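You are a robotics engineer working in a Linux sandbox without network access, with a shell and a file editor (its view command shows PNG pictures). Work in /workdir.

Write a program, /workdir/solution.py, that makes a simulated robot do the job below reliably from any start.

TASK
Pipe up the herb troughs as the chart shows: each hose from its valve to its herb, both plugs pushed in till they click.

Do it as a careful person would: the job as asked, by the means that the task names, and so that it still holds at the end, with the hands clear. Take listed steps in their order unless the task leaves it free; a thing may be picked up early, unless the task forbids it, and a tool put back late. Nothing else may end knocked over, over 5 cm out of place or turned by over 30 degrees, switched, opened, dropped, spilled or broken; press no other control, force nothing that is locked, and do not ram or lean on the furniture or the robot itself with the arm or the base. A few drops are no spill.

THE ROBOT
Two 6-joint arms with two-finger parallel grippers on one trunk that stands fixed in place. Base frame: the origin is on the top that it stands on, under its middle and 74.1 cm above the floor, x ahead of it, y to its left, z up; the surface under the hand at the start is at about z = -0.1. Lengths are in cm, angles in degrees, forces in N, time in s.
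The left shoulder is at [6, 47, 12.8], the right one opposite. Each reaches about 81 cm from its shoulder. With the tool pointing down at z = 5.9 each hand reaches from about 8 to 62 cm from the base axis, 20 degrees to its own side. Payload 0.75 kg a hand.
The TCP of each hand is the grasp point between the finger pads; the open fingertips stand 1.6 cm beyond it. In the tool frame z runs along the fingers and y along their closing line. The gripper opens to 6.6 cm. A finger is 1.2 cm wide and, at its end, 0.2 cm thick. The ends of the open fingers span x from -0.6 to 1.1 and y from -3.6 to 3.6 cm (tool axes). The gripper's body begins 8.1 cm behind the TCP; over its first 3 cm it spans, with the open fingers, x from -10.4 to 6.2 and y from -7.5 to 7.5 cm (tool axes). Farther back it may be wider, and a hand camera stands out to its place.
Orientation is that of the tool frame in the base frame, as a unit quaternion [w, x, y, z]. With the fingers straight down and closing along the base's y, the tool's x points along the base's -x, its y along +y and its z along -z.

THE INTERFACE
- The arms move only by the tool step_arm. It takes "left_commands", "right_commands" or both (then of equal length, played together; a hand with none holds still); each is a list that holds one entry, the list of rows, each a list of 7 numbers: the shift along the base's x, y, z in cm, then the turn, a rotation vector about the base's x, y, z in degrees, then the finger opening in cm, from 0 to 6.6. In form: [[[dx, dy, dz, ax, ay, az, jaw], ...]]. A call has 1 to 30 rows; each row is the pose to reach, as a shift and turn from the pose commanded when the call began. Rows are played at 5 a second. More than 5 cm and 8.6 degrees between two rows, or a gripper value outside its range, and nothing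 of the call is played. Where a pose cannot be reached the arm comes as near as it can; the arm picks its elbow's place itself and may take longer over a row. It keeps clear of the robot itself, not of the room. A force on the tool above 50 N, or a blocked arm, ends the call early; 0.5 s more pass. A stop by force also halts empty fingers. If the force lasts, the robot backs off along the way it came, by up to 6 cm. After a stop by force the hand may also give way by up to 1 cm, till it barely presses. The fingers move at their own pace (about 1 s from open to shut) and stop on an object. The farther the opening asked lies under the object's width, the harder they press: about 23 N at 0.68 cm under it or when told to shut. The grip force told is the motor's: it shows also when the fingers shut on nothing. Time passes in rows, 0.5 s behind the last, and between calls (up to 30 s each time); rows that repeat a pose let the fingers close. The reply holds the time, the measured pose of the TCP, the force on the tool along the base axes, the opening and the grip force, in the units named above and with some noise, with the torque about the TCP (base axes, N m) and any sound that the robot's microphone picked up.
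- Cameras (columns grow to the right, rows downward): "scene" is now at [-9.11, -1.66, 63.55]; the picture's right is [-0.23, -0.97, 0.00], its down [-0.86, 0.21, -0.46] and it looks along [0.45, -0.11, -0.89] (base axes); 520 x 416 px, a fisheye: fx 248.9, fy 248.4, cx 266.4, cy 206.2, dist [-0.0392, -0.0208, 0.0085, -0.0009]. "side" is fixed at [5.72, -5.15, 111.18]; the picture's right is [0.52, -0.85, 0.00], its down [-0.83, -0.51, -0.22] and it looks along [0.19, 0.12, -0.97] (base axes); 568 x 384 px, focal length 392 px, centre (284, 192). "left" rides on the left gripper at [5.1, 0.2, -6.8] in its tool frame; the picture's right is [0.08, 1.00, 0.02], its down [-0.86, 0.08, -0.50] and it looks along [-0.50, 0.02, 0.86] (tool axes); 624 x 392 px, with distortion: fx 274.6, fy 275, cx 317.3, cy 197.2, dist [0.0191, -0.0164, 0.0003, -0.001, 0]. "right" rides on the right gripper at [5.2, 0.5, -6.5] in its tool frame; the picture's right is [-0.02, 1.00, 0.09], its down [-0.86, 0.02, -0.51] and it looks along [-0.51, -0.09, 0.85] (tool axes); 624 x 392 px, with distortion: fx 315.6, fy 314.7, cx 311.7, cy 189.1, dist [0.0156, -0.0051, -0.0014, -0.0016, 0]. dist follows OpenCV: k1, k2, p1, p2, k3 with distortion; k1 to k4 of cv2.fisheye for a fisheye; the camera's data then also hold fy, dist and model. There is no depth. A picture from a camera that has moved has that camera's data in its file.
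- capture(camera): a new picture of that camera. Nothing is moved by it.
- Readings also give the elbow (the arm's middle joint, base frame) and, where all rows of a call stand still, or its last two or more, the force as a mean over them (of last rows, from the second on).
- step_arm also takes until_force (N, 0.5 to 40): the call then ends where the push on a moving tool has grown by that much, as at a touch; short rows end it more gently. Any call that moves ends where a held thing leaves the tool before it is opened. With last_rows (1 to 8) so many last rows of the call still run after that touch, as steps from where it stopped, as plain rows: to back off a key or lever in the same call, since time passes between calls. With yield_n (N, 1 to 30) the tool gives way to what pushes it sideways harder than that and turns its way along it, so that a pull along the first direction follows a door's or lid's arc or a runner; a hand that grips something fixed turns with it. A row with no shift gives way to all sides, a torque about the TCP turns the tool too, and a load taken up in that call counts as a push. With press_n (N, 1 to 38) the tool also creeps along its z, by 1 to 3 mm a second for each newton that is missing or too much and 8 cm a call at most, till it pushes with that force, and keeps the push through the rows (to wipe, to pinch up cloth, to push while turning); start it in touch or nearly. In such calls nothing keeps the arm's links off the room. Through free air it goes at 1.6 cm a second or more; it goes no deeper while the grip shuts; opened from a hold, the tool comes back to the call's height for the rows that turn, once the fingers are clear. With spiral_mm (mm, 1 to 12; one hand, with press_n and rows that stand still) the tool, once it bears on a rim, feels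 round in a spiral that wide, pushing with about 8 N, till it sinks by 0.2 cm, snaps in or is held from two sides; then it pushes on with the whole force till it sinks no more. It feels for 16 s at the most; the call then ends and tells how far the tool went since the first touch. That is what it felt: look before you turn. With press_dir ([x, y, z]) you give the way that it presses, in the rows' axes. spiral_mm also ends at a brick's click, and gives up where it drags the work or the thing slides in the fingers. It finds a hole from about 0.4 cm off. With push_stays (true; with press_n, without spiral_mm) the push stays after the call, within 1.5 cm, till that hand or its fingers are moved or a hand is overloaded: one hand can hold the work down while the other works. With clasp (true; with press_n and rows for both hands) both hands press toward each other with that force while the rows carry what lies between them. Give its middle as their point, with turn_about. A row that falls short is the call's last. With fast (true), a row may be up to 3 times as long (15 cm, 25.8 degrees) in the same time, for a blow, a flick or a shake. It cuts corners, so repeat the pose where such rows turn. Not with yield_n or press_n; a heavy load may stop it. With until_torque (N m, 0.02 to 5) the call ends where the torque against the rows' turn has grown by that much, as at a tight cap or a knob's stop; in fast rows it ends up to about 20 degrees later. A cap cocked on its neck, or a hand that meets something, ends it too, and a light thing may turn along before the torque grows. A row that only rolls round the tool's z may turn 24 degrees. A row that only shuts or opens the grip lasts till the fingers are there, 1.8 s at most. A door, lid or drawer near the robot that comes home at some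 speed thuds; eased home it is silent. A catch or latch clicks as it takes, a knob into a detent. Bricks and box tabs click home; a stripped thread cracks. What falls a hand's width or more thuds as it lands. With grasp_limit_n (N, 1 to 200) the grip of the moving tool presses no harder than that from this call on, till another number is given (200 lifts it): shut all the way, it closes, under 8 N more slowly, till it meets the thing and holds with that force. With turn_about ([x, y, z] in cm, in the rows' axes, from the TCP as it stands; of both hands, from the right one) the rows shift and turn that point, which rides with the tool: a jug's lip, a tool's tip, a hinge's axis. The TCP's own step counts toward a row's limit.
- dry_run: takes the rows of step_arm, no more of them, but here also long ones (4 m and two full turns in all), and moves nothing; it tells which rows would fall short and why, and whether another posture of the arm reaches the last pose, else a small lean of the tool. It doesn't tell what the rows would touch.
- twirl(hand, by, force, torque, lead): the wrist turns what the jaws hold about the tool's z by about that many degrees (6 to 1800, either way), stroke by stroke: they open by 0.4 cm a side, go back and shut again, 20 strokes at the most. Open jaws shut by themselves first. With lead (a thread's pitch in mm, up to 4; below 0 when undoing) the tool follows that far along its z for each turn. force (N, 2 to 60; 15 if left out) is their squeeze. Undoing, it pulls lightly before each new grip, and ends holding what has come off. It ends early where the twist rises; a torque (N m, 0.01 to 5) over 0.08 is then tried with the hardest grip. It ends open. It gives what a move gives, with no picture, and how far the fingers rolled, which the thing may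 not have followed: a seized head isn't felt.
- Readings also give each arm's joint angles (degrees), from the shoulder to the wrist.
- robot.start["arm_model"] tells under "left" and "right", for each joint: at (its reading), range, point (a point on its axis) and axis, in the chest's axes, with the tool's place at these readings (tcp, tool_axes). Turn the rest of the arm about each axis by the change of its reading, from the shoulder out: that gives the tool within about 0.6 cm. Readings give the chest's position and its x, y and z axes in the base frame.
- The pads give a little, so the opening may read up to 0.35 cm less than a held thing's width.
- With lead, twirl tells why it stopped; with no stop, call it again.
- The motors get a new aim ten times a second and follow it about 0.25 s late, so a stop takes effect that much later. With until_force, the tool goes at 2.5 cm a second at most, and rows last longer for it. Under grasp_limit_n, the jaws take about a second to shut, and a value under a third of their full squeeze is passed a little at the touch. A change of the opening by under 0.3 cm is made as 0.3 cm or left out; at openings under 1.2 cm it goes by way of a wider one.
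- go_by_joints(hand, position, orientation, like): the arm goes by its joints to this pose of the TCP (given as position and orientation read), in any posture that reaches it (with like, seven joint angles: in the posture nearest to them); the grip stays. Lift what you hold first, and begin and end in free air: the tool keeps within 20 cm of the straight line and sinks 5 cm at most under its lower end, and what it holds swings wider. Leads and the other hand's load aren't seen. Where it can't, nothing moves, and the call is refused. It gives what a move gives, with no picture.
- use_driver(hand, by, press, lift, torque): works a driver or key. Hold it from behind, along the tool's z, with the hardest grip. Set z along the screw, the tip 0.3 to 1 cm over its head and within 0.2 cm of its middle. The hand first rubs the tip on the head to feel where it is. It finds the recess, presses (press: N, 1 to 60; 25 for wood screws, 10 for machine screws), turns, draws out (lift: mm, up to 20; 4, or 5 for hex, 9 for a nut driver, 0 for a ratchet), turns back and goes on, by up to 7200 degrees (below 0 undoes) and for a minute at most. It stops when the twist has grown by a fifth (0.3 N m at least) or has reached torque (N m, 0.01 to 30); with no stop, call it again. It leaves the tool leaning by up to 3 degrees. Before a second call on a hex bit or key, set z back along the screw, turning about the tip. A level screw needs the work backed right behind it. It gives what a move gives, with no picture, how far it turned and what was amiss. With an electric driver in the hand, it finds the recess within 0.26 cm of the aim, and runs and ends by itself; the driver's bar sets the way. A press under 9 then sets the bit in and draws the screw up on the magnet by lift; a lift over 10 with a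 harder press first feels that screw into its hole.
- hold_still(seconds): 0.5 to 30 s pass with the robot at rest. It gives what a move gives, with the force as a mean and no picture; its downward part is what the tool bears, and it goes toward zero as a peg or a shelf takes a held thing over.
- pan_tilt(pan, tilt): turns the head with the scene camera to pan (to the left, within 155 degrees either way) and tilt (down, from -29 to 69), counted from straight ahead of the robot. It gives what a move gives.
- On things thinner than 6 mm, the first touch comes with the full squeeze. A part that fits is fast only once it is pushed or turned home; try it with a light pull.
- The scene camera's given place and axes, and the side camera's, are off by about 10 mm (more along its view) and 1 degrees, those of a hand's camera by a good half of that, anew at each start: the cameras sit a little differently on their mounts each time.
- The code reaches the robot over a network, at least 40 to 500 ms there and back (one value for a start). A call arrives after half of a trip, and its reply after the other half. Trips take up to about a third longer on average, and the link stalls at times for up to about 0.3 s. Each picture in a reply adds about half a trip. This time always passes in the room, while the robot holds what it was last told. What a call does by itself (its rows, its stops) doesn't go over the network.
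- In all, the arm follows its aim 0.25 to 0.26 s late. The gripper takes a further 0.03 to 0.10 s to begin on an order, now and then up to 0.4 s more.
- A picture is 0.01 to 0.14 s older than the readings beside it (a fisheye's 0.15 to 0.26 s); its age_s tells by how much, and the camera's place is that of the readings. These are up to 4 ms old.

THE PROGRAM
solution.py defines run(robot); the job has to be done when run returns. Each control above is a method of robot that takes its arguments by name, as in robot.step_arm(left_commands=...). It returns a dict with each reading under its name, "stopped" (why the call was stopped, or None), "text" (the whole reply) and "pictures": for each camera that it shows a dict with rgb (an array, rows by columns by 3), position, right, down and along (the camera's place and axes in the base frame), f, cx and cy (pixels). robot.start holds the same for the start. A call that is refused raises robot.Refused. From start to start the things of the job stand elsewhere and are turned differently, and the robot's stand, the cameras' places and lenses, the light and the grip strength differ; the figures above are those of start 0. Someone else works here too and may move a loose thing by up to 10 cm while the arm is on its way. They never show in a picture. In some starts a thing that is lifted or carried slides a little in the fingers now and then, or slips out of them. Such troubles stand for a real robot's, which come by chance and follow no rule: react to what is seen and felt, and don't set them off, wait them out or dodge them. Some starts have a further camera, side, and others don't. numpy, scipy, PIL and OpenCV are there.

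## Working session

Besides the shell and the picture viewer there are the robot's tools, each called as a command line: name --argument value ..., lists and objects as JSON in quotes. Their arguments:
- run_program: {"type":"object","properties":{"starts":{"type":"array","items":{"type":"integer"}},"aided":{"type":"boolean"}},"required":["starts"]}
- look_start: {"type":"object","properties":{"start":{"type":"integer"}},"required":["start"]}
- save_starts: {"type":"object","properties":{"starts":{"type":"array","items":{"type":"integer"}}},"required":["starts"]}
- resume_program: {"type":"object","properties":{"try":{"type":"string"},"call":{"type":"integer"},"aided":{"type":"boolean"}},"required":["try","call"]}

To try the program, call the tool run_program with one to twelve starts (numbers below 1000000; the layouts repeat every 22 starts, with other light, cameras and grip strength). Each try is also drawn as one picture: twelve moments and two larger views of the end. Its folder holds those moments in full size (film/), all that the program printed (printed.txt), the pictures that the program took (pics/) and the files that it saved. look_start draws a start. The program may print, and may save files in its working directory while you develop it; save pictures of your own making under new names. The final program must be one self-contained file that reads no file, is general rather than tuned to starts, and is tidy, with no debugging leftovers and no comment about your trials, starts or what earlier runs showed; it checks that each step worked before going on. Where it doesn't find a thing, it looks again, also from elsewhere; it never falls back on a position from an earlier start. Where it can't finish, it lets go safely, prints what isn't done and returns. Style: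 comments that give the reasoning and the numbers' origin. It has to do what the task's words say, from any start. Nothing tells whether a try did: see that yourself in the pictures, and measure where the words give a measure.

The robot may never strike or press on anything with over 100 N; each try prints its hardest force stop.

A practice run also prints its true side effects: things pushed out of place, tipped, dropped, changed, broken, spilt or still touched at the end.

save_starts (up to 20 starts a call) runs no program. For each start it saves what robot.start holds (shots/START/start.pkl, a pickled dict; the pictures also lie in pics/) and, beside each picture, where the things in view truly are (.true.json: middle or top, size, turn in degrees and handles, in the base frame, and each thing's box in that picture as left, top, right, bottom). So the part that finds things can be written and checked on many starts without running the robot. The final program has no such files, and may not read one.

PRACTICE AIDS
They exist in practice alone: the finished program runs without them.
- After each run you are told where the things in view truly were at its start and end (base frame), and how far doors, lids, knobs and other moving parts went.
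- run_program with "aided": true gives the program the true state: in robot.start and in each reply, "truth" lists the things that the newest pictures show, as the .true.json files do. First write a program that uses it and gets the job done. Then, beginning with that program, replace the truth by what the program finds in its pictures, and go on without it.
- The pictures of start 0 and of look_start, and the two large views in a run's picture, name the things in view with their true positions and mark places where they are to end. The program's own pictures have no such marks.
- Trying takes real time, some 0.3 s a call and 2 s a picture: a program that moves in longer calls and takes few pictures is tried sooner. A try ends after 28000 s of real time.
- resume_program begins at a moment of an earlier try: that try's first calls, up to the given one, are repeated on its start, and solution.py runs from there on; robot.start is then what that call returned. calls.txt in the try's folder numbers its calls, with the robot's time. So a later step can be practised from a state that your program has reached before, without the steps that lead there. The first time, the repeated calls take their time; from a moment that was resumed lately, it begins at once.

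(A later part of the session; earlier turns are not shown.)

```bash
cd /workdir; cat parts/50_plan.py; sed -n 1,330p parts/60_job.py
```

```text
# ---------------------------------------------------------------------------
# Choosing postures and ways that keep clear of the room
# ---------------------------------------------------------------------------
# Balls (x, y, z, radius; tool frame) that cover the nearly shut fingers, and the
# hand: the fingers' rail, motor, camera, the bracket opposite it, and the wrist.
FINGERS = np.array([[x * front, y * side, z, r] for front in (1, -1) for side in (1, -1) for x, y, z, r in
                    [(0.2, 1.1, 1.1, 0.5), (0.5, 1.5, -0.7, 0.8), (0.8, 2.0, -2.4, 1.15),
                     (1.0, 2.5, -4.4, 1.6), (1.0, 3.0, -6.4, 2.0)]])
HAND = np.array([[0, 5.3, -9, 2.9], [0, -5.3, -9, 2.9], [0, 0, -11, 3.5], [5.3, 0, -7.6, 1.7],
                 [-6.5, 0, -11.5, 2.7], [-9.5, 0, -12, 3.0], [0, 0, -15, 3.5], [0, 0, -19, 4.3]])
PADDING = 0.4                           # by about so much the hand's balls are too large
CARRY = 3.0     # a carried plug's height above the sockets


def backed(p, rot, by=4.0):
    """A hand's pose, drawn back along its fingers."""
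    return p - by * rot[:, 2], rot


def grip_pose(place, yaw, tilt, roll=0.0, pitch=0.0):
    """The hand's pose for a plug. The fingertips reach down to half a millimetre
    above its underside, and the pads cross it a little ahead of its middle,
    which leaves the spigot less leverage to tip it in the grip."""
    sin, cos = np.sin(np.radians(tilt)), np.cos(np.radians(tilt))
    height = FINGER_END * cos + max(0.6 * sin, -0.4 * sin) - BODY_R + 0.05
    axes = turn([0, 0, yaw]) @ turn([0, -pitch, 0]) @ turn([roll, 0, 0])
    return place + axes @ [0.25 - height * sin / cos, 0, height], axes @ attitude(0, tilt)


class Planner:
    """Rates postures, and finds ways between them."""

    def __init__(self, boxes, chart, plug):
        self.boxes, self.chart, self.plug = boxes, chart, plug
        self.tether = None      # where the plug's hose is fixed, if its other end is connected

    def obstacles(self):
        """Origins, axes, lower and upper corners of the blocks to keep out of."""
        origin, axes = self.chart.frame()
        level = origin, turn([0, 0, yaw_of(axes[:, 0])])
        # The chart stands in the middle of a niche 122 cm wide, on two feet.
        blocks = [((origin, axes), cuboid([-0.3, 30], 22 * SIGNS, [-0.7, 31])),
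                  (level, cuboid([14, 40], [-70, 70], [-20, 90])),
                  ((np.zeros(3), np.eye(3)), cuboid([-12, 5], [-5, 5], [-5, 75]))]      # the robot's post
        for side in (1, -1):
            blocks += [(level, cuboid([-90, 40], [60 * side, 90 * side], [-20, 90])),
                       (level, cuboid([-1.5, 14], [16 * side, 18.5 * side], [-20, -11]))]
        for box in self.boxes:
            # Behind a plug that is in, the hose is still stiff where it begins to droop.
            plugs = [cuboid([-FACE - length, -FACE], y + radius * SIGNS, SOCKET_Z - droop + radius * SIGNS)
                     for y in box.filled for length, radius, droop in ((3.4, 0.6, 0), (6, 0.3, 0.5))]
            blocks += [((box.frame()[0], turn([0, 0, box.yaw])), part * box.belief.size) for part in box.bulk + plugs]
        return [np.array(column) for column in zip(*[(*frame, c.min(axis=0), c.max(axis=0)) for frame, c in blocks])]

    def gaps(self, points):
        origins, axes, low, high = self.obstacles()
        local = np.einsum("nbi,bij->nbj", points[:, None] - origins, axes)
        return norm(local - np.clip(local, low, high)).min(axis=1)

    def span(self, places):
        """How far the plug's hose has to reach from its fixed end."""
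        return 0.0 if self.tether is None else norm(places - self.tether)

    def clearance(self, arm, track, margin=0.0, load=()):
        """The least room, less the margin, that the fingers with their load
        (more balls) have along a track, and that the rest of the arm has."""
        balls, centres = np.vstack([*load, FINGERS, HAND]), []
        for q in track:
            tcp, tool, joints, _ = arm.chain.links(q)
            centres.append(np.vstack([tcp + balls[:, :3] @ tool.T, np.linspace(joints[4], joints[2], 6)]))
        centres, hand = np.array(centres), slice(len(balls) - len(HAND), len(balls))
        gaps = self.gaps(centres.reshape(-1, 3)).reshape(len(track), -1) - np.reshape(margin, (-1, 1))
        # The robot keeps the hand out of a drum round the arm's foot (sounded with dry_run).
        aside, above = norm(centres[:, hand, :2] - arm.chain.points[0, :2]), centres[:, hand, 2]
        drum = np.hypot(np.maximum(aside - 13, 0), np.maximum(above - 11.5, 0))
        gaps[:, hand] = np.min([gaps[:, hand], drum, above - arm.belief.table], axis=0)
        room = gaps.min(axis=0) - np.r_[balls[:, 3], np.full(5, 3.5), 6.0]      # forearm and elbow
        return room[:hand.start].min(), room[hand.start:].min()

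    def strain(self, arm, track):
        """0 for easy postures, a few units for awkward ones, inf for impossible ones."""
        if not arm.chain.allows(track, 6):
            return np.inf
        fingers, hand = self.clearance(arm, track)
        stretch = max(map(arm.chain.stretch, track))
        if fingers < 0 or hand < -PADDING or stretch > 59.7:
            return np.inf
        straight_wrist = ramp(abs(track[:, 4]).min(), 22, 4)    # there its rolling joints must spin
        return (2 * ramp(hand, 1.5, 0) + 2 * ramp(hand, 0, -PADDING) + 2 * ramp(stretch, 56, 60)
                + 4 * straight_wrist ** 2 + ramp(abs(track[:, 3]).max(), 100, 170))

    def rate(self, arm, poses):
        """The strain of a short run of poses, in the posture with the wrist bent down."""
        shoulder, (p, rot) = arm.chain.points[0], poses[0]
        swing = wrap(yaw_of(p - 20 * rot[:, 2] - shoulder) - yaw_of(arm.chain.tcp - shoulder))
        q = arm.chain.at + [swing * arm.chain.axes[0, 2], 0, 0, 0, 0, 0]
        lead_in = arm.chain.follow(q, between([arm.chain.pose(q), poses[0]], 15, 25))
        if lead_in is None:
            return np.inf
        return self.strain(arm, arm.chain.follow(wrap(lead_in[-1]), poses))

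    def route(self, arm, goal):
        """Poses to pass on the way to the goal: none if the straight line is
        free, else the shortest detour. Height counts double, since lifting a
        plug drags its hose about. None if there is no way."""
        (p0, r0), (p1, r1) = arm.pose(), goal
        halfway = turn(turn_of(r1 @ r0.T) / 2) @ r0
        middles = (p0 + p1) / 2 + cuboid([6, 0, -6, -12, -20], [-16, -8, 0, 8, 16], [0, 6, 13])
        detour = norm(middles - p0) + norm(middles - p1) + middles[:, 2]
        middles = middles[np.argsort(detour)]
        high = [np.r_[p[:2], max(p[2], 22.0)] for p in (p0, p1)]
        options = [[], *([(middle, halfway)] for middle in middles), [(p0 + 6 * UP, r0), (p1 + 6 * UP, r1)],
                   [(high[0], r0), (high[1], r1)]]
        # The wrist may have to turn the long way round.
        options += [[(high[0], r0), ((high[0] + high[1]) / 2, attitude(yaw, 0)), (high[1], r1)] for yaw in (0, 90, -90)]
        load = ()
        if self.plug.arm is arm:
            load = np.c_[(self.plug.world(cuboid([-2, 0.7, 2], [0], [0])) - p0) @ r0, [0.4, 0.7, 0.2]]
            # No detour may draw the hose taut; the shortest is 40 cm long, and bends at both ends.
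            leash = max(self.span(p0), self.span(p1), 31) + 1
            options = [via for via in options if all(self.span(p) < leash for p, _ in via)]
        ways = []
        for via in options:
            poses = between([(p0, r0), *via, goal], 3.0, 6.0)
            track = arm.chain.follow(arm.q, poses)
            if not arm.chain.allows(track, 5) or abs(np.diff([arm.q, *track], axis=0)).max() > 35:
                continue
            # A moving arm strays by a centimetre or two. The first step is
            # excused: the hand may start close to something.
            first = int(len(track) > 1)
            stray = [0.25 * max(min(norm(p - p0) - 3, norm(p - p1)), 0) for p, _ in poses[first:]]
            for margin in (0.0, 0.6, 1.4, 2.9):
                fingers, hand = self.clearance(arm, track[first:], np.minimum(stray, margin), load)
                if fingers < 0 or hand < -PADDING:
                    break
                ways.append((margin, via))
            else:
                return via
        return max(ways, key=lambda way: way[0], default=(0, None))[1]

    def go(self, arm, goal):
        via = self.route(arm, goal)
        if via is None:
            raise Setback(f"the {arm.name} arm finds no free way")
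        arm.move(*goal, via=via)


# ---------------------------------------------------------------------------
# Looking round
# ---------------------------------------------------------------------------
class End:
    """One of the ten connections to make."""

    def __init__(self, colour, box, y):
        self.colour, self.box, self.y = colour, box, y
        self.clicked = False
        self.pulled = False     # its plug has just been pulled clear by the hose
        self.setbacks = self.misses = 0

    def __str__(self):
        return f"the {self.colour} plug at the {self.box.name}"

    @property
    def filled(self):
        return self.y in self.box.filled

    @filled.setter
    def filled(self, filled):
        (self.box.filled.add if filled else self.box.filled.discard)(self.y)

    @contextlib.contextmanager
    def supposed(self, filled):
        """Plans as if the socket were filled, or free."""
        truly, self.filled = self.filled, filled
        yield
        self.filled = truly

    def seat(self, depth=SEATED):
        """Where the barrel's middle is when the spigot's end is that deep in the socket."""
        return self.box.world([depth - TIP - FACE, self.y, SOCKET_Z])

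    def aim(self, depth):
        """Where to steer the spigot's end (in, left, up); after a miss, a little off."""
        return np.r_[depth, [(0, 0), (0, 0.15), (0, -0.15), (0.15, 0), (-0.15, 0)][self.misses % 5]]


class Site:
    """The robot at its table, and what it knows about the things there."""

    def __init__(self, robot):
        self.robot, self.belief = robot, Belief()
        self.arms = [Arm(robot, name, self.belief) for name in ("left", "right")]
        self.head = self.belief.add(0, CAMERA_ERROR)
        self.troughs = [Box(self.belief, "long trough", 11.79, (7.59, 0.0, -7.59)),
                        Box(self.belief, "short trough", 8.51, (4.28, -4.28))]
        self.block = Box(self.belief, "valve block", 9.59, (7.62, 3.81, 0.0, -3.81, -7.62))
        self.boxes = [*self.troughs, self.block]
        for box, other in itertools.permutations(self.boxes, 2):
            box.others.append(other)
        self.chart, self.plug = Chart(self.belief), Plug(self.belief)
        self.planner = Planner(self.boxes, self.chart, self.plug)
        self.ends, self.scene = [], None

    @staticmethod
    def rest_pose(arm, tilt=10):
        """High and to the side, out of the scene camera's and the other arm's way."""
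        return np.array([32.0, 38.0 * arm.side, 28.0]), attitude(0, tilt)

    def park(self, arm):
        for _ in range(4):
            try:
                p, rot = arm.pose()
                if norm(p - self.rest_pose(arm)[0]) > 4:
                    if p[2] < self.belief.table + 4:
                        arm.move(*backed(p, rot))
                    self.planner.go(arm, self.rest_pose(arm))
                    arm.anchor()
                return
            except Setback:     # it is close to something: back off, and try from there
                with contextlib.suppress(Setback):
                    arm.command([(arm.aim[0] - 3 * arm.aim[1][:, 2] + [-1, 0, 1], arm.aim[1])])
        raise Setback(f"the {arm.name} arm cannot get clear")

    def use(self, arm):
        """Only one arm works at a time."""
        self.park(self.arms[arm is self.arms[0]])
        return arm

    def nearer_arm(self, place):
        return self.arms[int(place[1] < 0)]

    def find_fingers(self, arm):
        """Swings the arm aside above all things, and learns how its camera sits,
        from the fingertips against the table."""
        arm.move(*self.rest_pose(arm), via=[(arm.pose()[0] * [1, 1, 0] + 28 * UP, arm.pose()[1])])
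        arm.anchor()
        for jaw in (JAW_OPEN, JAW):
            arm.set_jaw(jaw)
            for tilt in (-15, -25, -5):
                arm.move(*self.rest_pose(arm, tilt))
                if learn(arm.look(), Fingers(arm), met=0.8):
                    break
        arm.move(*self.rest_pose(arm))

    def table_top(self, view):
        """The scene picture's pixels in which something may stand on the table."""
        origin, axes = self.chart.frame()
        along = np.linspace(-57, 57, 9)
        outline = np.vstack([cuboid([3 - origin[0]], along, [-Chart.RAISED]), cuboid([12], along, [-6])])
        board = self.chart.world(cuboid([0], np.linspace(-22, 22, 5), [0, 31]))
        return view.fill(origin + outline @ turn([0, 0, yaw_of(axes[:, 0])]).T) & ~view.fill(board, 1)

    def open_ground(self, view):
        """The pixels in which a loose plug may lie."""
        allowed = ~view.hidden if view.arm else self.table_top(view)
        parts = [box.world(part) for box in self.boxes for part in box.bulk]
        parts += [self.chart.world(cuboid([0, 12], [15 * side, 19.5 * side], [-13.5, 0])) for side in (1, -1)]
        parts += [end.seat() + 1.15 * Plug.BARREL @ end.box.frame()[1].T for end in self.ends if end.filled]
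        for corners in parts:
            if ((corners - view.p) @ view.rot[:, 2]).min() > 1:
                allowed = allowed & ~view.fill(corners, 2)
        return allowed

    def look_over(self):
        """Takes a scene picture with the arms out of the way, and finds anew
        whatever is not where it was. Tells whether chart and boxes all show."""
        for arm in self.arms:
            self.park(arm)
        view = self.scene = View(self.robot.capture(camera="scene")["pictures"]["scene"], self.belief, self.head)
        if Fit(view, self.chart).met < 0.6 and not self.chart.locate(view):
            return False
        allowed, found = self.table_top(view), []
        for box in self.boxes:
            found.append(box.locate(view, allowed))
            allowed &= ~view.fill(box.world(np.vstack(box.bulk)), 1)
        return all(found)

    def aim_camera(self, arm, point, yaw, tilt, distance):
        """Brings a point into the picture's upper half, where no finger is, as nearly
        from the given direction as the arm can manage. Tells whether it could."""
        sight = arm.camera[0] + distance * unit(np.array([-0.33, 0.0, 1.0]))
        options = []
        for change in cuboid([0, -15, 15, -35, 35, -60, 60], [0, -10, 10, -20, 22, -35], [0]):
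            rot = attitude(yaw + change[0], tilt + change[1])
            goal = point - rot @ sight, rot
            options.append((self.planner.rate(arm, [goal]) + norm(change / [30, 15, 1]), goal))
        for cost, goal in cheapest(options)[:6]:
            via = self.planner.route(arm, goal)
            if via is not None:
                self.use(arm).move(*goal, via=via)
                return True
        return False

    def survey(self, arm, box):
        """Measures a box from several sides, which also calibrates the arm, and reads its labels."""
        found = 0
        for y, yaw, tilt, distance in [(0, 0, 35, 26), (3, 15, 42, 20), (-3, -15, 30, 20),
                                       (0, 0, 45, 30), (6, 0, 35, 22), (-6, 0, 35, 22)]:
            if self.aim_camera(arm, box.world([-FACE, y, LABEL_Z]), box.yaw + yaw, tilt, distance):
                view = arm.look()
                if learn(view, box, met=0.7, seen=45):
                    box.read_labels(view)
                    found += 1
            if found >= 3 and len(box.labels) == len(box.sockets):
                return
        if not found or len(box.labels) < len(box.sockets):
            raise Setback(f"the labels on the {box.name} cannot be read")

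    def prepare(self):
        """Finds the chart and the boxes, and works out which plug goes where."""
        for arm in self.arms:
            if self.scene is None:
                self.find_fingers(arm)
        for pan, tilt in ((0, 52), (-12, 47), (12, 57)):    # each shows the chart and the whole table
            self.robot.pan_tilt(pan=pan, tilt=tilt)
            self.robot.hold_still(seconds=0.5)              # the fisheye's pictures lag
            if self.look_over():
                break
        else:
            raise Setback("the chart and the boxes are not all to be seen")
        colours, digits, words = self.chart.read(self.scene)
        for arm, box in itertools.product(self.arms, self.boxes):
            if box is self.block or arm is self.nearer_arm(box.frame()[0]):
                self.survey(arm, box)
        # The chart's numbers and words are matched with those on the boxes as pictures.
        for prints, boxes in ((digits, [self.block]), (words, self.troughs)):
            sockets = [(box, y) for box in boxes for y in box.sockets]
            likeness = [[printed @ box.labels[y] for box, y in sockets] for printed in prints]
            matches = linear_sum_assignment(likeness, maximize=True)[1]
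            self.ends += [End(colour, *sockets[k]) for colour, k in zip(colours, matches)]

    def clutter(self, places, yaw):
        """How much lies where the fingers come down beside a plug, from 0 to 1."""
        beside = cuboid(np.linspace(-1.5, 1.5, 5), [-1.8, -1.3, 1.3, 1.8], [0]) @ turn([0, 0, yaw]).T
        shade = self.scene.sample(self.scene.rgb.min(axis=2), places[..., None, :] + beside)
        return ramp(shade, 0.8, 0.4).mean(axis=-1)

    def inspect(self, arm, colour, place):
        """Measures the plug that was sighted at place from above. Returns that
        picture, or None if the plug is not there."""
        if not self.aim_camera(arm, place, 0, 0, 21):
            return None
        view = arm.look()
        ground = self.open_ground(view)
        plugs = find_plugs(view, colour, ground & view.fill(place + cuboid([-4, 4], [-4, 4], [0])))
        for at, yaw in sorted(plugs, key=lambda plug: norm(plug[0] - place)):
            guesses = []
            # A hose across it can mislead, and its ends look alike but for the hose.
            for more in (0, 180, 45, -135, -45, 135, 90, -90):
                self.plug.expect(colour, at, yaw + more)
                fit = Fit(view, self.plug)
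                x, y, z, way, _ = fit.values(self.plug.pose)
                middle = view.on_level(view.project([x, y, z + self.belief.table]), at[2])[0]
                guesses.append((fit.met + 0.3 * trace_hose(view, ground, middle, way, 3)[1].mean(), way))
                if len(guesses) > 1 and max(guesses)[0] > 1.1:
                    break
            self.plug.expect(colour, at, max(guesses)[1])
            # On bare table between hoses the fit has to stray far to meet any edges.
            fit = best_fit(view, self.plug)
            if norm(fit.z) < 3.5 and fit.accept(met=0.4):
                return view
        return None

    def search(self, end):
        """Goes over the table with the hands' cameras, for a plug that the scene
        camera does not show. Returns its picture from above."""
        spots = cuboid([14, 28, 41, 52], [-38, -12, 12, 38], [self.belief.table])
        for spot in spots[np.argsort(norm(spots - end.seat(-8)))]:
            arm = self.nearer_arm(spot)
            if self.aim_camera(arm, spot, 0, 0, 30):
                view = arm.look_wide()
                for place, _ in find_plugs(view, end.colour, self.open_ground(view)):
                    view = self.inspect(arm, end.colour, place)
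                    if view:
                        return view
        raise Setback("the plug is nowhere to be seen")

    def measure_depth(self, end):
        """How deep a plug is in the socket, seen from above; None if none is there."""
        for yaw, tilt in ((0, 12), (25, 25), (-25, 25)):
            arms = sorted(self.arms, key=lambda arm: arm is not self.nearer_arm(end.seat(-10)))
            arm = next((arm for arm in arms if self.aim_camera(arm, end.seat(), end.box.yaw + yaw, tilt, 18)), None)
            if arm is None:
                continue
            view = arm.look()
            self.belief.loosen(end.box.pose, 0.1 * Box.SWAY)
            learn(view, end.box, met=0.5)
            self.plug.expect(end.colour, end.seat(), end.box.yaw, (0.3, 0.3, 0.15, 3, 3))
            if learn(view, self.plug, met=0.5):
                # A picture tells distance poorly, but the socket's height is known.
                at = view.on_level(view.project(self.plug.place), end.seat()[2])[0]
                return (at - end.seat(0)) @ heading(end.box.yaw)
        return None


# ---------------------------------------------------------------------------
# Taking plugs up and putting them down
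# ---------------------------------------------------------------------------
# The way to a socket: the hand's roll about the plug, and the spigot's depth and height where the carry ends.
Approach = collections.namedtuple("Approach", "strain roll standoff lift")


class Handling(Site):
    BARRED = 20     # the strain counted for a socket that no hand can get at

    def __init__(self, robot):
        super().__init__(robot)
        self.approaches, self.planned_for = {}, 0.0     # kept while the boxes stay in these poses

    def neighbours(self, end):
        """The connections that are within a finger's reach of this one."""
        return [other for other in self.ends if other.box is end.box and 0 < abs(other.y - end.y) < 5]

    def approach(self, arm, end, tilt):
        """The best way to a socket with a grip of that tilt. Rolling the hand about
        the plug brings the wrist nearer to the shoulder, or away from a neighbour.
        It needs 10 degrees either way to twist, better 20."""
        def pose(roll, depth=SEATED, lift=0.0):
            return grip_pose(end.seat(depth) + lift * UP, end.box.yaw, tilt, roll)

        def rated(cost, roll, standoff, lift):
            # The socket shows best from afar and above, but another box may stand there.
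            cramped = 8 * ramp(self.planner.gaps(end.seat(standoff - TIP)[None])[0], 2.5, 0)
            strain = self.planner.rate(arm, [pose(roll, standoff, lift), pose(roll, standoff + 0.5), pose(roll)])
            return Approach(cost + 0.5 * strain + cramped + 0.7 * (4 + standoff) + 0.3 * (CARRY - lift), roll, standoff, lift)

        poses = np.array([self.belief.x[box.pose] for box in self.boxes])
        if (abs(poses - self.planned_for) > 0.5 * Box.SWAY).any():
            self.approaches, self.planned_for = {}, poses
        key = arm, end, tilt, *(other.filled for other in self.neighbours(end))
        if key not in self.approaches:
            with end.supposed(filled=False):
                rolls = np.arange(-60, 61, 10)
                seated = np.array([self.planner.rate(arm, [pose(roll)]) for roll in rolls])
                costs = (ndimage.maximum_filter(seated, 3) + 0.3 * ndimage.maximum_filter(seated.clip(0, 4), 5)
                         + (rolls / 30) ** 2)
                options = [rated(cost, roll, standoff, lift) for cost, roll in cheapest(zip(costs[1:-1], rolls[1:-1]))[:3]
                           for standoff, lift in ((-4, CARRY), (-4, 0.7), (-2.3, 2))]
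            self.approaches[key] = min(options, default=Approach(np.inf, 0, 0, 0))
        return self.approaches[key]

    def grip_strain(self, arm, place, yaw, tilt):
        p, rot = grip_pose(place, yaw, tilt)
        return self.planner.rate(arm, [(p - back * heading(yaw) + lift * UP, rot) for back, lift in ((4, 8), (2, 3), (0, 0))])

    def grips_for(self, end):
        """(strain, arm, tilt) of the grips that serve for pushing the plug in, the easiest first.
        At 35 degrees the camera sights well along the plug, and the fingers still clear the table."""
        grips = itertools.product(self.arms, (35, 28, 42, 22, 17, 48))
        return cheapest((self.approach(arm, end, tilt).strain + ((tilt - 35) / 14) ** 2
                         + norm(end.seat() - arm.shoulder) / 30, arm, tilt) for arm, tilt in grips)

    def plan(self, end, place, yaw):
        """(arm, tilt) of a grip that serves both for picking the plug up and for pushing it in.
        A strained arm shakes the box, so it had better hand the plug over to the other."""
        grips = self.grips_for(end)
        options = [(strain + self.grip_strain(arm, place, yaw, tilt), arm, tilt)
                   for strain, arm, tilt in grips if strain < grips[0][0] + max(2.5, 3 * end.setbacks - 3)]
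        return next((option[1:] for option in cheapest(options)), None)

    def least_strain(self, end):
        return min([self.BARRED] + [grip[0] for grip in self.grips_for(end)])

    def hindrance(self, end):
        """By how much the plug, once it is in, would strain the way to the free sockets beside it."""
        free = [other for other in self.neighbours(end) if not other.filled]
        with end.supposed(filled=True):
            hindered = sum(map(self.least_strain, free))
        return hindered - sum(map(self.least_strain, free))

    def any_grip(self, place, yaw):
        """(arm, tilt) of a grip that at least serves to lay the plug down elsewhere."""
        grips = itertools.product(self.arms, (20, 10, 0, 30, -15, 45, -30))
        options = [(self.grip_strain(arm, place, yaw, tilt) + abs(tilt - 15) / 20, arm, tilt) for arm, tilt in grips]
        return next((option[1:] for option in cheapest(options)), None)

    def in_the_way(self, view):
```

```bash
cd /workdir; sed -n 331,880p parts/60_job.py
```

```text
        """The pixels that show hoses, or plugs other than the inspected one."""
        black = (view.rgb.max(axis=2) < 0.33) & ~view.masks[self.plug.colour]
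        for part in (Plug.SPIGOT, Plug.SLEEVE):
            black &= ~view.fill(self.plug.world(part), 2)
        coloured = np.any([view.masks[colour] for colour in COLOURS if colour != "white"], axis=0)
        return (black | coloured & ~view.fill(self.plug.world(Plug.BARREL), 4)) & self.open_ground(view)

    def way_in(self, view):
        """(crowding, run_up, draw_back, crossed) for the inspected plug: how much hose (cm
        across) lies where the fingers best come down, how far behind the plug that is,
        how far the plug must be drawn back to get it out from under a hose, and whether
        one crosses behind the fingers. Hoses over the plug's front can be pushed off;
        one behind it would shove the plug away."""
        along, across = np.arange(-4.5, 3.3, 0.25), np.arange(-1.6, 1.65, 0.1)
        spots = self.plug.place + cuboid(along, across, [0]) @ turn([0, 0, yaw_of(self.plug.way)]).T
        taken = 0.1 * view.sample(self.in_the_way(view), spots).reshape(len(along), -1)
        foreign = np.maximum(taken.sum(axis=1) - 0.1 - 0.65 * (along < -2), 0)      # less its own hose
        crowding = foreign + taken[:, abs(across) > 0.85].sum(axis=1)
        options = [(crowding[abs(along + back) < 1].mean(), back) for back in np.arange(0, 2.6, 0.5)]
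        crowding, run_up = min(options, key=lambda option: option[0] + 0.06 * option[1])
        crossings = along[(foreign > 0.15) & (along > -run_up)]
        crossed = 0.25 * foreign[along <= -run_up].sum() > 0.5      # a whole crossing covers 1 square cm
        return crowding, run_up, 3.5 - crossings.min() if len(crossings) else 0.0, crossed

    def follow_plug(self, view):
        """Measures the lying plug again; the fingers may have stirred it through a hose."""
        if not self.plug.follow(view, [0.03, 0.03, 0.01, 1, 0.5], [0.8, 0.6, 0.05, 8, 3], met=0.4):
            raise Setback("the plug has moved")

    def check_grip(self, view, slip=1.0):
        """Measures how the plug sits in the fingers; it may have slid."""
        drift = slip * np.array([0.08, 0.02, 0.08, 1.5, 3])
        if view.arm.opening < 1.0 or not self.plug.follow(view, drift, [0.3, 0.05, 0.3, 2, 10], met=0.5):
            raise Setback("the plug is not to be seen in the fingers")
        self.plug.hide(view)

    def grip_is_sound(self):
        """The pads reach under the plug's axis, and stop short of its front."""
        (place, axes), (p, rot) = self.plug.frame(), self.plug.arm.pose()
        toe, heel = (p + np.array([[-0.4, 0, FINGER_END], [0.6, 0, FINGER_END]]) @ rot.T - place) @ axes
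        return (toe[2] + heel[2]) / 2 < -0.03 and toe[0] < 1.4 and heel[0] > -1.1

    def is_snagged(self, view):
        """Whether another hose lies across the held barrel: even in the deepest shade
        no more than 3 % of that is about as black as its sleeve."""
        barrel, sleeve, hose = (view.fill(self.plug.world(part)) for part in (Plug.BARREL, Plug.SLEEVE, Plug.HOSE))
        value, shown = blur(view.rgb.max(axis=2), 1), ~widen(~barrel | sleeve | hose, 2)
        return sleeve.any() and (value[shown] < 1.5 * np.median(value[sleeve])).sum() > 0.06 * shown.sum()

    def grip(self, arm, tilt, run_up=0.0, roll=0.0, crowded=False):
        """Steers the fingers round the inspected plug by the hand's camera, and shuts them.
        Among hoses they come down hardly wider than the barrel, so as to part them from it."""
        def pose(back=0.0, lift=0.0):
            at, yaw = self.plug.place, yaw_of(self.plug.way)
            at[2] = max(at[2], self.belief.table + BODY_R - 0.35)   # the table is known to about 3 mm
            return grip_pose(at - back * heading(yaw) + lift * UP, yaw, tilt, roll, np.clip(pitch_of(self.plug.way), -15, 8))

        self.planner.go(self.use(arm), pose(run_up + 4, 8))
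        for back, lift in ((1.5, 4), (0.6, 1.8)):
            self.follow_plug(arm.look())
            arm.move(*pose(run_up + back, lift), pace=0.5)
        self.follow_plug(arm.look())
        arm.settle(*pose(run_up + 0.5, 1.5))
        if run_up or crowded:
            with arm.opened(2 * BODY_R + 0.3 if crowded else JAW):
                arm.move(*pose(run_up, 0.3), pace=0.25, push=GENTLY)
            arm.move(*pose(min(run_up, 0.3), 0.2), pace=0.25, push=GENTLY)
            self.follow_plug(arm.look())
        for _ in range(3):
            arm.move(*pose(), pace=0.25, push=GENTLY)
            self.follow_plug(arm.look())
            if (abs(arm.pose()[0] - pose()[0]) < [0.25, 0.25, 0.1]).all():
                break
        if norm(arm.pose()[0] - pose()[0]) > 0.7:
            raise Setback("the fingers do not get round the plug")
        arm.set_jaw(0)
        self.plug.take(arm)
        if not 1.0 < arm.opening < 1.6:     # the barrel reads about 1.25 cm
            raise Setback("the fingers did not shut on the plug alone")

    def lift(self, arm, draw_back):
        p, rot = arm.pose()
        p = p - draw_back * heading(yaw_of(self.plug.way))
        arm.move(p + 2.5 * UP, rot, via=[(p + 0.4 * UP, rot)], pace=0.5)
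        view = arm.look()
        self.check_grip(view)
        if not self.grip_is_sound():
            raise Setback("the plug sits badly in the fingers")
        if self.is_snagged(view):
            raise Setback("another hose has got between the fingers")
        arm.move(p + (SOCKET_Z + CARRY - BODY_R) * UP, rot)

    def plug_pose(self, place, yaw, roll=0.0):
        """The hand's pose that brings the held plug there, level."""
        (at, axes), (p, rot) = self.plug.frame(), self.plug.arm.pose()
        change = turn([0, 0, yaw]) @ turn([roll, 0, 0]) @ square_up(axes).T
        return place + change @ (p - at), change @ rot

    def carry(self, arm, end, goal):
        """Carries the held plug, if there is a free way; tells whether there was."""
        via = self.planner.route(arm, goal)
        if via is not None and not arm.tow([*via, goal], step=3, most=4 + end.setbacks):
            raise Setback("the plug's hose is caught")
        return via is not None

    def let_go(self, arm):
        with contextlib.suppress(Setback):
            arm.move(*arm.pose(), push=GENTLY)      # ease off first, or the hand would jump
        self.plug.arm = None
        arm.set_jaw(JAW)

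    def spot_cost(self, spots, yaw):
        """How ill places suit a plug: near things, among hoses, or with its hose
        taut, which would turn it. The shortest hose spans 26 cm with ease."""
        taut = np.maximum(self.planner.span(spots) - 26, 0)
        return 40 * (ramp(self.planner.gaps(spots), 8, 2) + self.clutter(spots, yaw)) + 3 * taut

    def carry_to_free_spot(self, arm, end):
        """Brings the held plug over a spot from which it can be taken for its socket."""
        here, options, drops = self.plug.place, [], []
        spots = here * [1, 1, 0] + cuboid(range(-24, 25, 3), range(-24, 25, 3), [self.belief.table + BODY_R])
        taker = next((grip[1] for grip in self.grips_for(end)), arm)
        far = np.maximum(norm(spots - taker.shoulder) - 54, 0)      # nearer, it can take a plug that points any way ahead
        for aside in (0, -35, 35):
            yaw = end.box.yaw / 2 + aside
            costs = (self.spot_cost(spots, yaw) + 40 * self.clutter(spots, yaw + 90) + abs(aside) / 12 + far
                     + 0.4 * norm(spots - end.seat(-12)) + 0.3 * norm(spots - here))
            options += zip(costs, spots, itertools.repeat(yaw))
        for cost, spot, yaw in cheapest(options)[:150]:
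            # Coming in forwards straightens the hose behind the plug.
            poses = [self.plug_pose(spot - back * heading(yaw) + lift * UP, yaw) for back, lift in ((5, 7), (0, 3), (0, 0))]
            if len(drops) < 12 and self.planner.rate(arm, poses) < 4 and self.plan(end, spot, yaw):
                # Let go, the plug may swing by some 30 degrees.
                drops.append((cost + sum(8 for swing in (-30, 30) if not self.plan(end, spot, yaw + swing)), *poses[:2]))
        for _, above, low in cheapest(drops):
            if self.carry(arm, end, above):
                return arm.move(*low)

    def lay_down(self, arm, end):
        """Puts the held plug on the table, and lets go."""
        with contextlib.suppress(Setback):
            if arm.opening > 0.8 and self.plug.place[2] > self.belief.table + 3.8:
                self.carry_to_free_spot(arm, end)
        with contextlib.suppress(Setback):
            p, rot = arm.pose()
            low = np.r_[p[:2], min(p[2], self.belief.table + 1.8)], rot
            if arm.opening > 0.8 and self.planner.rate(arm, [low]) < np.inf:
                arm.move(*low, pace=0.5, push=GENTLY)
        self.let_go(arm)

    def hose_grips(self, view):
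        """(cost, place, yaw) of the best places to take the inspected plug's hose."""
        ground = self.open_ground(view)
        path, black = trace_hose(view, ground, self.plug.place, yaw_of(self.plug.way), 14)
        taken, across = ~ground | self.in_the_way(view), cuboid([-0.25, 0, 0.25], np.arange(-1.6, 1.65, 0.1), [0])
        yaws = [yaw_of(way) for way in -ndimage.uniform_filter1d(np.gradient(path, axis=0), 3, axis=0)]
        widths = np.array([3.3 * view.sample(taken, at + across @ turn([0, 0, yaw]).T).mean() for at, yaw in zip(path, yaws)])
        grips = []
        for k in range(3, len(path) - 2):
            # A hose alone measures up to 0.6 cm. One that runs close beside it comes along,
            # and one that crosses farther back gets in the fingers' way.
            width, crossed = widths[k - 2:k + 3].max(), widths[k:k + 12].max() > 0.9
            if width < 1.5 and black[k - 1:k + 2].min() > 0.5 and black[:k].mean() > 0.5:
                grips.append((20 * ramp(width, 0.55, 1.0) + 10 * crossed + 0.2 * k, path[k], yaws[k]))
        return cheapest(grips)[:12]

    def plan_pull(self, view, end):
        """(arm, the hand's pose on the hose, its pose after the pull), or None."""
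        def hand(place, yaw, tilt):
            # The fingertips are to touch the table, which is known to about 3 mm.
            rot = attitude(yaw, tilt)
            return np.r_[place[:2], self.belief.table - 0.15 + 0.6 * abs(rot[2, 0])] - FINGER_END * rot[:, 2], rot

        options = []
        for cost, place, yaw in self.hose_grips(view)[::2]:
            holds = cheapest((self.planner.rate(arm, [backed(*hand(place, yaw + flip, tilt), 7), hand(place, yaw + flip, tilt)])
                              + abs(tilt) / 15 + (arm is not view.arm), arm, flip, tilt)
                             for arm, flip, tilt in itertools.product(self.arms, (0, 180), (0, 20, -20, 40)))
            for (strain, *hold), length, bend in itertools.product(holds[:2], (4, 6, 8, 11, 14), (0, -25, 25, -50, 50, -75, 75)):
                goal = place - length * heading(yaw + bend)
                # The plug trails after the hand.
                trail = yaw_of(self.plug.place - goal)
                spot = goal + norm(self.plug.place - place) * heading(trail) + 0.3 * UP
                passing = self.clutter(np.linspace(place, goal, 6), yaw + bend).mean()
                taut = max(self.planner.span(goal) + norm(spot - goal) - 33, 0)
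                options.append((cost + strain + self.spot_cost(spot[None], trail)[0] + 20 * passing + taut + 0.2 * length
                                + abs(bend) / 40, hold, place, yaw, goal, trail, spot))
        pulls = []
        for cost, (arm, flip, tilt), place, yaw, goal, trail, spot in cheapest(options)[:150]:
            first, last = hand(place, yaw + flip, tilt), hand(goal, trail + flip, tilt)
            if len(pulls) < 12 and self.planner.rate(arm, [first, *between([first, last], 3, 20)]) < 6:
                pulls.append((cost + 8 * (self.plan(end, spot, trail) is None), arm, first, last))
        return next((pull[1:] for pull in cheapest(pulls)), None)

    def pull_clear(self, arm, end):
        """Draws the inspected plug onto open ground by its hose; tells whether a way was found."""
        at, behind = self.plug.place, self.plug.place - 8 * heading(yaw_of(self.plug.way))
        if not self.aim_camera(arm, np.array([min(at[0], behind[0]), (at[1] + behind[1]) / 2, at[2]]), 0, 0, 26):
            return False
        view = arm.look_wide()
        learn(view, self.plug, met=0.4)
        pull = self.plan_pull(view, end)
        if pull is None:
            return False
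        arm, (p0, r0), (p1, r1) = pull
        self.planner.go(self.use(arm), backed(p0, r0, 7))
        arm.settle(*backed(p0, r0, 2))
        arm.move(p0, r0, pace=0.25, push=GENTLY)
        with arm.opened(0):
            arm.tow([(p0 + UP, r0), (p1 + UP, r1)], step=1.3, most=2.5, push=GENTLY)
        return True


# ---------------------------------------------------------------------------
# Pushing plugs in, and the job as a whole
# ---------------------------------------------------------------------------
class Job(Handling):
    PATIENCE = 8        # setbacks after which a plug is given up
    SIGHT_ERROR = 0.08 * UP     # a spigot in its socket is measured that much above it

    def sight_socket(self, arm, end, slip=0.4, shove=0.02):
        """Measures plug and box in one picture; the box may have been shoved by so
        many cm. Returns whether it was made out, and where the spigot's end is."""
        view = arm.look()
        self.check_grip(view, slip)
        seen = end.box.follow(view, shove * Box.SWAY, 0.5 * Box.SWAY, met=0.55)
        return seen, self.tip(end)

    def tip(self, end):
        """The spigot's end from the socket's mouth: in, left, up."""
        return (self.plug.world([TIP, 0, 0]) - end.seat(TIP)) @ turn([0, 0, end.box.yaw]) - self.SIGHT_ERROR

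    def tip_pose(self, end, tip, roll):
        """The hand's pose that brings the spigot's end there, pointing into the socket."""
        return self.plug_pose(end.seat(0) + turn([0, 0, end.box.yaw]) @ (tip + self.SIGHT_ERROR), end.box.yaw, roll)

    def line_up(self, arm, end, approach):
        """Brings the spigot to the socket's mouth. The plug hides the socket for the
        last 1.5 cm; there the rest of the box's face guides it. Joints that
        keep their way are the most exact, so every correction also goes forward."""
        first = [approach.standoff + 0.5, *(depth for depth in (-2.3, -1.3, -0.7) if depth > approach.standoff + 0.5)]
        for depths in [first, (-0.4,)] + 2 * [(-1.7, -1.1, -0.7), (-0.4,)]:
            for depth in depths:
                arm.move(*self.tip_pose(end, end.aim(depth), approach.roll), pace=0.4)
                seen, tip = self.sight_socket(arm, end)
                if depth < -1.75 and not seen:
                    raise Setback("the socket is not where it was")
            if norm((tip - end.aim(0))[1:]) < 0.14:     # the mouth is a funnel that catches from about 2 mm
                break
< truncated lines 250-268 >
..._free, way * np.arange(abs(most), 0, -4)), 0) for way in np.sign([most, -most])]
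        angles *= 1 + int(np.ptp(angles) < 25)
        for first, last in zip([0, *angles], [*angles, 0]):
            phases = np.linspace(0, np.pi, 3 + int(abs(last - first) / 3.7))[1:]
            via += map(rolled, first + (last - first) * (1 - np.cos(phases)) / 2)
        arm.move(*pose, via=via[:-1], pace=0.95, push=push * axis)

    def draw_box(self, arm, end, roll):
        """Slides the box to where it should be by the held plug, which sticks in its
        socket even half way in, as long as it is not twisted."""
        box = end.box
        for _ in range(2 + int(box.stray / 0.4)):
            tip, seat, step = self.tip(end), end.seat(), box.way_back * 0.7 / max(box.stray, 0.7)
            with box.supposed(step):
                pose, way = self.tip_pose(end, tip, roll), unit(end.seat() - seat)
                is_free = self.planner.rate(arm, [pose]) < np.inf
            if box.stray < 0.5 or tip[0] < 0.15 or not is_free:
                return
            arm.move(*pose, pace=0.3, push=2 * way)
            # The box has come as far as the plug.
            self.belief.x[box.pose] += step
            self.belief.x[box.pose[:2]] += (turn([0, 0, box.yaw]) @ (self.tip(end) - tip))[:2]
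            self.sight_socket(arm, end, slip=1.0, shove=0.15)

    def press_home(self, arm, end, roll):
        """Twists the plug to and fro under a light push until it clicks; tells whether it did.

        A straight push takes about 15 N. A box may give way at half of that, and
        once it has slid by half a centimetre it goes on sliding at 3 N; the other
        hand cannot reach the troughs to hold them. Twisted, the plug creeps in at
        2 to 5 N. So the push grows only while the plug sticks and the box stands,
        and a box that has slid all the same is drawn back.
        """
        push, deepest, blind, least_stray = 2.0, -1.0, 0, np.inf
        hand, seat = arm.pose()[0], end.seat()
        for step in range(70):
            seen, tip = self.sight_socket(arm, end, slip=1.0, shove=0.04 + 0.5 * norm(arm.pose()[0] - hand))
            if end.box.stray > 1.5 and tip[0] > 0.3:
                self.draw_box(arm, end, roll)
                tip, seat = self.tip(end), end.seat()
            inside, hand, blind = tip[0] > 0.1, arm.pose()[0], 0 if seen else blind + 1
            least_stray = min(least_stray, end.box.stray)
            shoved = end.box.stray - least_stray > (3.0 if inside else 1.5)
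            missed = norm(tip[1:]) > 0.4 or not inside and push > (5.5 if tip[0] > -0.1 else 3.5)
            at_stop = tip[0] > SEATED + 0.3 or tip[0] > SEATED - 0.1 and push > 7
            if arm.heard_click or missed or shoved or at_stop or blind > 2:
                break
            if (end.seat() - seat) @ heading(end.box.yaw) > 0.17:
                push, seat = max(push - 1.5, 1.5), end.seat()
            elif tip[0] < deepest + 0.03:
                push += 0.5 if push < 4 else 0.3
            deepest = max(deepest, tip[0])
            # Once the socket holds the spigot's end, the hand lines up with that, or it would wedge it.
            # The first twists are small, to let it find the mouth.
            aim = tip + [0.05, 0, 0] if inside else end.aim(0.1)
            self.twist(arm, self.tip_pose(end, aim, roll), (22 if inside or step > 1 else 8) * (-1) ** step, push)
        return arm.heard_click

    def draw_out(self, arm, end):
        """Twists the plug out again, since a plain pull would drag the box along.
        Returns how deep it still is."""
        p = arm.pose()[0]
        for _ in range(12):
            depth = self.sight_socket(arm, end, slip=1.0, shove=0.1 + 0.5 * norm(arm.pose()[0] - p))[1][0]
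            (p, rot), axis = arm.pose(), heading(end.box.yaw)
            if depth < 0.1:
                arm.move(p - 3 * axis, rot, pace=0.3, push=GENTLY)
                return depth - 3
            self.twist(arm, (p - 0.05 * axis, rot), 22, -2.5)
        return depth

    def work_in(self, arm, end, roll):
        """Works the lined-up plug in. Tells whether it is in the socket now, clicked or stuck."""
        arm.heard_click, end.filled = end.clicked, False    # for planning, its own plug is no obstacle
        if end.box.home is None:
            end.box.home = self.belief.x[end.box.pose]
        try:
            # Should a click go unheard, the plug is deep and withstands a pull.
            depth = SEATED if self.press_home(arm, end, roll) else self.draw_out(arm, end)
            end.clicked = depth > SEATED - 0.2
        except Setback as setback:      # leave it, rather than drag the box about by it
            print(f"{end}: {setback}")
            depth, end.clicked = self.tip(end)[0], arm.heard_click
        end.filled = end.clicked or depth > 0.1
        return end.filled

    def leave(self, arm, end, approach):
        """Lets go of a plug in its socket, and backs off without catching its hose."""
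        self.let_go(arm)
        (p, rot), axis = arm.pose(), heading(end.box.yaw)
        arm.move(p + approach.standoff * axis + approach.lift * UP, rot,
                 via=[backed(p, rot, 0.6 * approach.lift)], pace=0.4, push=GENTLY)
        if not end.clicked:
            raise Setback("the plug is stuck short of the click")

    def connect(self, arm, end):
        """Carries the held plug to its socket and pushes it home."""
        approach = self.approach(arm, end, self.plug.tilt)
        if approach.strain == np.inf:
            raise Setback("the socket cannot be reached with this grip")
        goal = self.plug_pose(end.seat(approach.standoff) + approach.lift * UP, end.box.yaw, approach.roll)
        if not self.carry(arm, end, goal):
            raise Setback("there is no free way to the socket")
        self.sight_socket(arm, end, slip=1.5, shove=0.1)
        if not self.grip_is_sound() or abs(pitch_of(self.plug.way)) > 12:
            raise Setback("the plug has slid in the fingers")
        for _ in range(3):
            self.line_up(arm, end, approach)
            if self.work_in(arm, end, approach.roll):
                return self.leave(arm, end, approach)
            end.misses += 1
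        raise Setback("the plug does not go in")

    def reseat(self, end):
        """Takes a new grip on a plug in its socket, which has not clicked or whose box has strayed."""
        if self.measure_depth(end) is None:
            end.filled = end.clicked
            raise Setback("the plug is not to be seen in its socket")
        grips = self.grips_for(end)
        if not grips:
            raise Setback("the socket cannot be reached")
        _, arm, tilt = grips[0]
        approach = self.approach(arm, end, tilt)
        self.grip(arm, tilt, roll=approach.roll)
        if not self.work_in(arm, end, approach.roll):
            raise Setback("the plug has to be put in anew")
        self.leave(arm, end, approach)

    def make_room(self, ends):
        """Chooses a small shift of a box that opens the way to its sockets, which another box bars."""
        def strain(aside):
            with box.supposed(box.way_back - box.aside + aside):
                if Planner(box.others, self.chart, self.plug).gaps(box.world(rim)).min() < 0.7:
                    return np.inf
                return sum(self.least_strain(end) for end in ends if end.box is box) + 0.3 * norm(aside / Box.SWAY)

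        box = ends[0].box
        rim = cuboid(4.8 * SIGNS, (box.half_length + 0.7) * np.linspace(-1, 1, 15), [1])
        box.aside = min(cuboid([0, -3, 3], [0, -3, 3], [0, -12, 12, -24, 24]), key=strain)
        ends[0].setbacks += 2

    def handle(self):
        """The connection by whose plug a box that has strayed can best be drawn back, if any."""
        options = []
        for box in self.boxes:
            ends = [end for end in self.ends if end.box is box and end.clicked and end.setbacks < self.PATIENCE]
            if box.stray > 2.5:
                before = [(self.least_strain(end), end.seat()) for end in ends]
                with box.supposed(box.way_back):
                    options += [(strain + self.least_strain(end) + end.setbacks - norm(end.seat() - seat), end)
                                for end, (strain, seat) in zip(ends, before) if strain < self.BARRED]
        return next((option[1] for option in cheapest(options)), None)

    def fetch(self, end, place, arm):
        """Brings the plug that was sighted at place to its socket, or else to where it can be taken better."""
        view = place is not None and self.inspect(arm, end.colour, place) or self.search(end)
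        self.planner.tether = next((twin.seat(-5) for twin in self.ends if twin.colour == end.colour and twin.filled), None)
        crowding, run_up, draw_back, crossed = self.way_in(view)
        place, yaw = self.plug.place, yaw_of(self.plug.way)
        direct = self.plan(end, place, yaw)
        grip = direct or self.any_grip(place, yaw)
        # A hose right across the fingers' place is a crowding of about 1. One that
        # merely crosses the plug mostly slides off, so that gets a try.
        hemmed_in = crowding > 0.1 or end.setbacks >= 1 and (crossed or run_up > 1)
        end.pulled = (grip is None or hemmed_in and not end.pulled) and self.pull_clear(view.arm, end)
        if end.pulled or not direct:
            end.setbacks += 0.4     # so that this cannot go on for ever
        if end.pulled:
            return
        if grip is None:
            raise Setback("the plug cannot be taken as it lies")
        self.grip(*grip, run_up, crowded=crowding > 0.1)
        self.lift(grip[0], draw_back)
        if direct:
            self.connect(grip[0], end)
        else:
            self.lay_down(grip[0], end)

    def candidates(self):
        """(cost, end, place, yaw) for the loose plugs in the scene picture, the most promising first."""
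        sighted, allowed = [], self.open_ground(self.scene)
        for colour in COLOURS:
            ends = sorted((e for e in self.ends if e.colour == colour and not e.filled), key=lambda e: e.seat()[1])
            plugs = find_plugs(self.scene, colour, allowed, len(ends))
            # The right plug goes to the right socket, so that the hose gets no loop.
            plugs.sort(key=lambda plug: plug[0][1])
            if len(plugs) == 1:
                ends.sort(key=lambda e: norm(e.seat() - plugs[0][0]))
            sighted += [(end, *plug, ends) for end, plug in zip(ends, plugs)]
        options = []
        for end, place, yaw, ends in sighted:
            # Short carries disturb least, and a hose that is begun gets finished.
            effort = np.mean([norm(e.seat() - at) + 30 * self.clutter(at, way) for e, at, way, _ in sighted if e in ends])
            # Before its sockets a hose hangs in the air, where it bars the way to other plugs.
            hanging = np.array([[e.seat(depth) for depth in range(0, -13, -2)] for e in ends])
            barred = sum((ramp(norm((hanging - at)[..., :2]), 5.5, 2.5) * [35, 35, 35, 25, 15, 8, 5]).max()
                         for other, at, *_ in sighted if other not in ends)
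            # While one plug is carried the other creeps towards the boxes and under
            # other hoses, so the one that has less room goes first.
            room = min(self.planner.gaps(place[None])[0], 12) - 25 * self.clutter(place, yaw) + 2 * end.box.is_trough
            cost = effort + barred + room + 25 * len(ends) + 12 * end.setbacks - 30 * end.pulled
            options.append((cost, end, place, yaw))
        return cheapest(options)

    def next_step(self, ends):
        """(end, place, arm): best a plug that can go straight in, else any in sight, else one to search for."""
        hindrances = [max(self.hindrance(end), 1.5) for end in ends]
        ends = [end for end, hindrance in zip(ends, hindrances) if hindrance == min(hindrances)]
        fewest = min(end.setbacks for end in ends)
        options = [option[1:] for option in self.candidates() if option[1] in ends and option[1].setbacks < fewest + 3]
        for end, place, yaw in options:
            grip = self.plan(end, place, yaw)
            if grip:
                return end, place, grip[0]
        for end, place, _ in options:
            return end, place, self.nearer_arm(place)
        return min(ends, key=lambda end: end.setbacks), None, None

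    def check_plugs(self):
        """Looks whether the plugs are still home: a tug on a hose may have drawn one."""
        for end in sorted((end for end in self.ends if end.clicked), key=lambda end: end.seat(-10)[1]):
            depth = self.measure_depth(end)
            end.clicked = depth is not None and depth > SEATED - 0.3    # it is measured to about 1 mm

    def attempt(self, step, end, *arguments):
        """Takes a step for one connection, and frees the hand if it fails."""
        try:
            step(end, *arguments)
        except Setback as setback:
            print(f"{end}: {setback}")
            end.setbacks += 1
            if self.plug.arm and end.filled:
                self.let_go(self.plug.arm)
            elif self.plug.arm:
                self.lay_down(self.plug.arm, end)

    def work(self):
        """Connects plug after plug, until a last look finds nothing more to do."""
        checked = False
        for _ in range(70):
            self.look_over()
            ends = [end for end in self.ends if not end.clicked and end.setbacks < self.PATIENCE]
            for box in set(self.boxes) - {end.box for end in ends}:
                box.aside = np.zeros(3)
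            handle, unlatched = self.handle(), [end for end in ends if end.filled]
            reachable = [end for end in ends if self.grips_for(end)]
            if unlatched:
                self.attempt(self.reseat, unlatched[0])
            elif handle:
                handle.setbacks += 3
                self.attempt(self.reseat, handle)
            elif reachable:
                self.attempt(self.fetch, *self.next_step(reachable))
            elif ends:
                self.make_room(ends)
            elif checked:
                return
            else:
                self.check_plugs()
            checked = not (ends or handle)


def run(robot):
    job = Job(robot)
    for _ in range(3):
        try:
            if not job.ends:
                job.prepare()
            job.work()
            break
        except (Setback, robot.Refused) as setback:
            print(f"Interrupted: {setback}")
    for arm in job.arms:
        with contextlib.suppress(Setback, robot.Refused):
            if job.plug.arm is arm:
                job.let_go(arm)
            job.park(arm)
    missing = [str(end) for end in job.ends if not end.clicked] if job.ends else ["all plugs"]
    missing += [f"putting the {box.name} back" for box in job.boxes if box.stray > 5]
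    print("Not done: " + ", ".join(missing) if missing else "All hoses are connected.")
```

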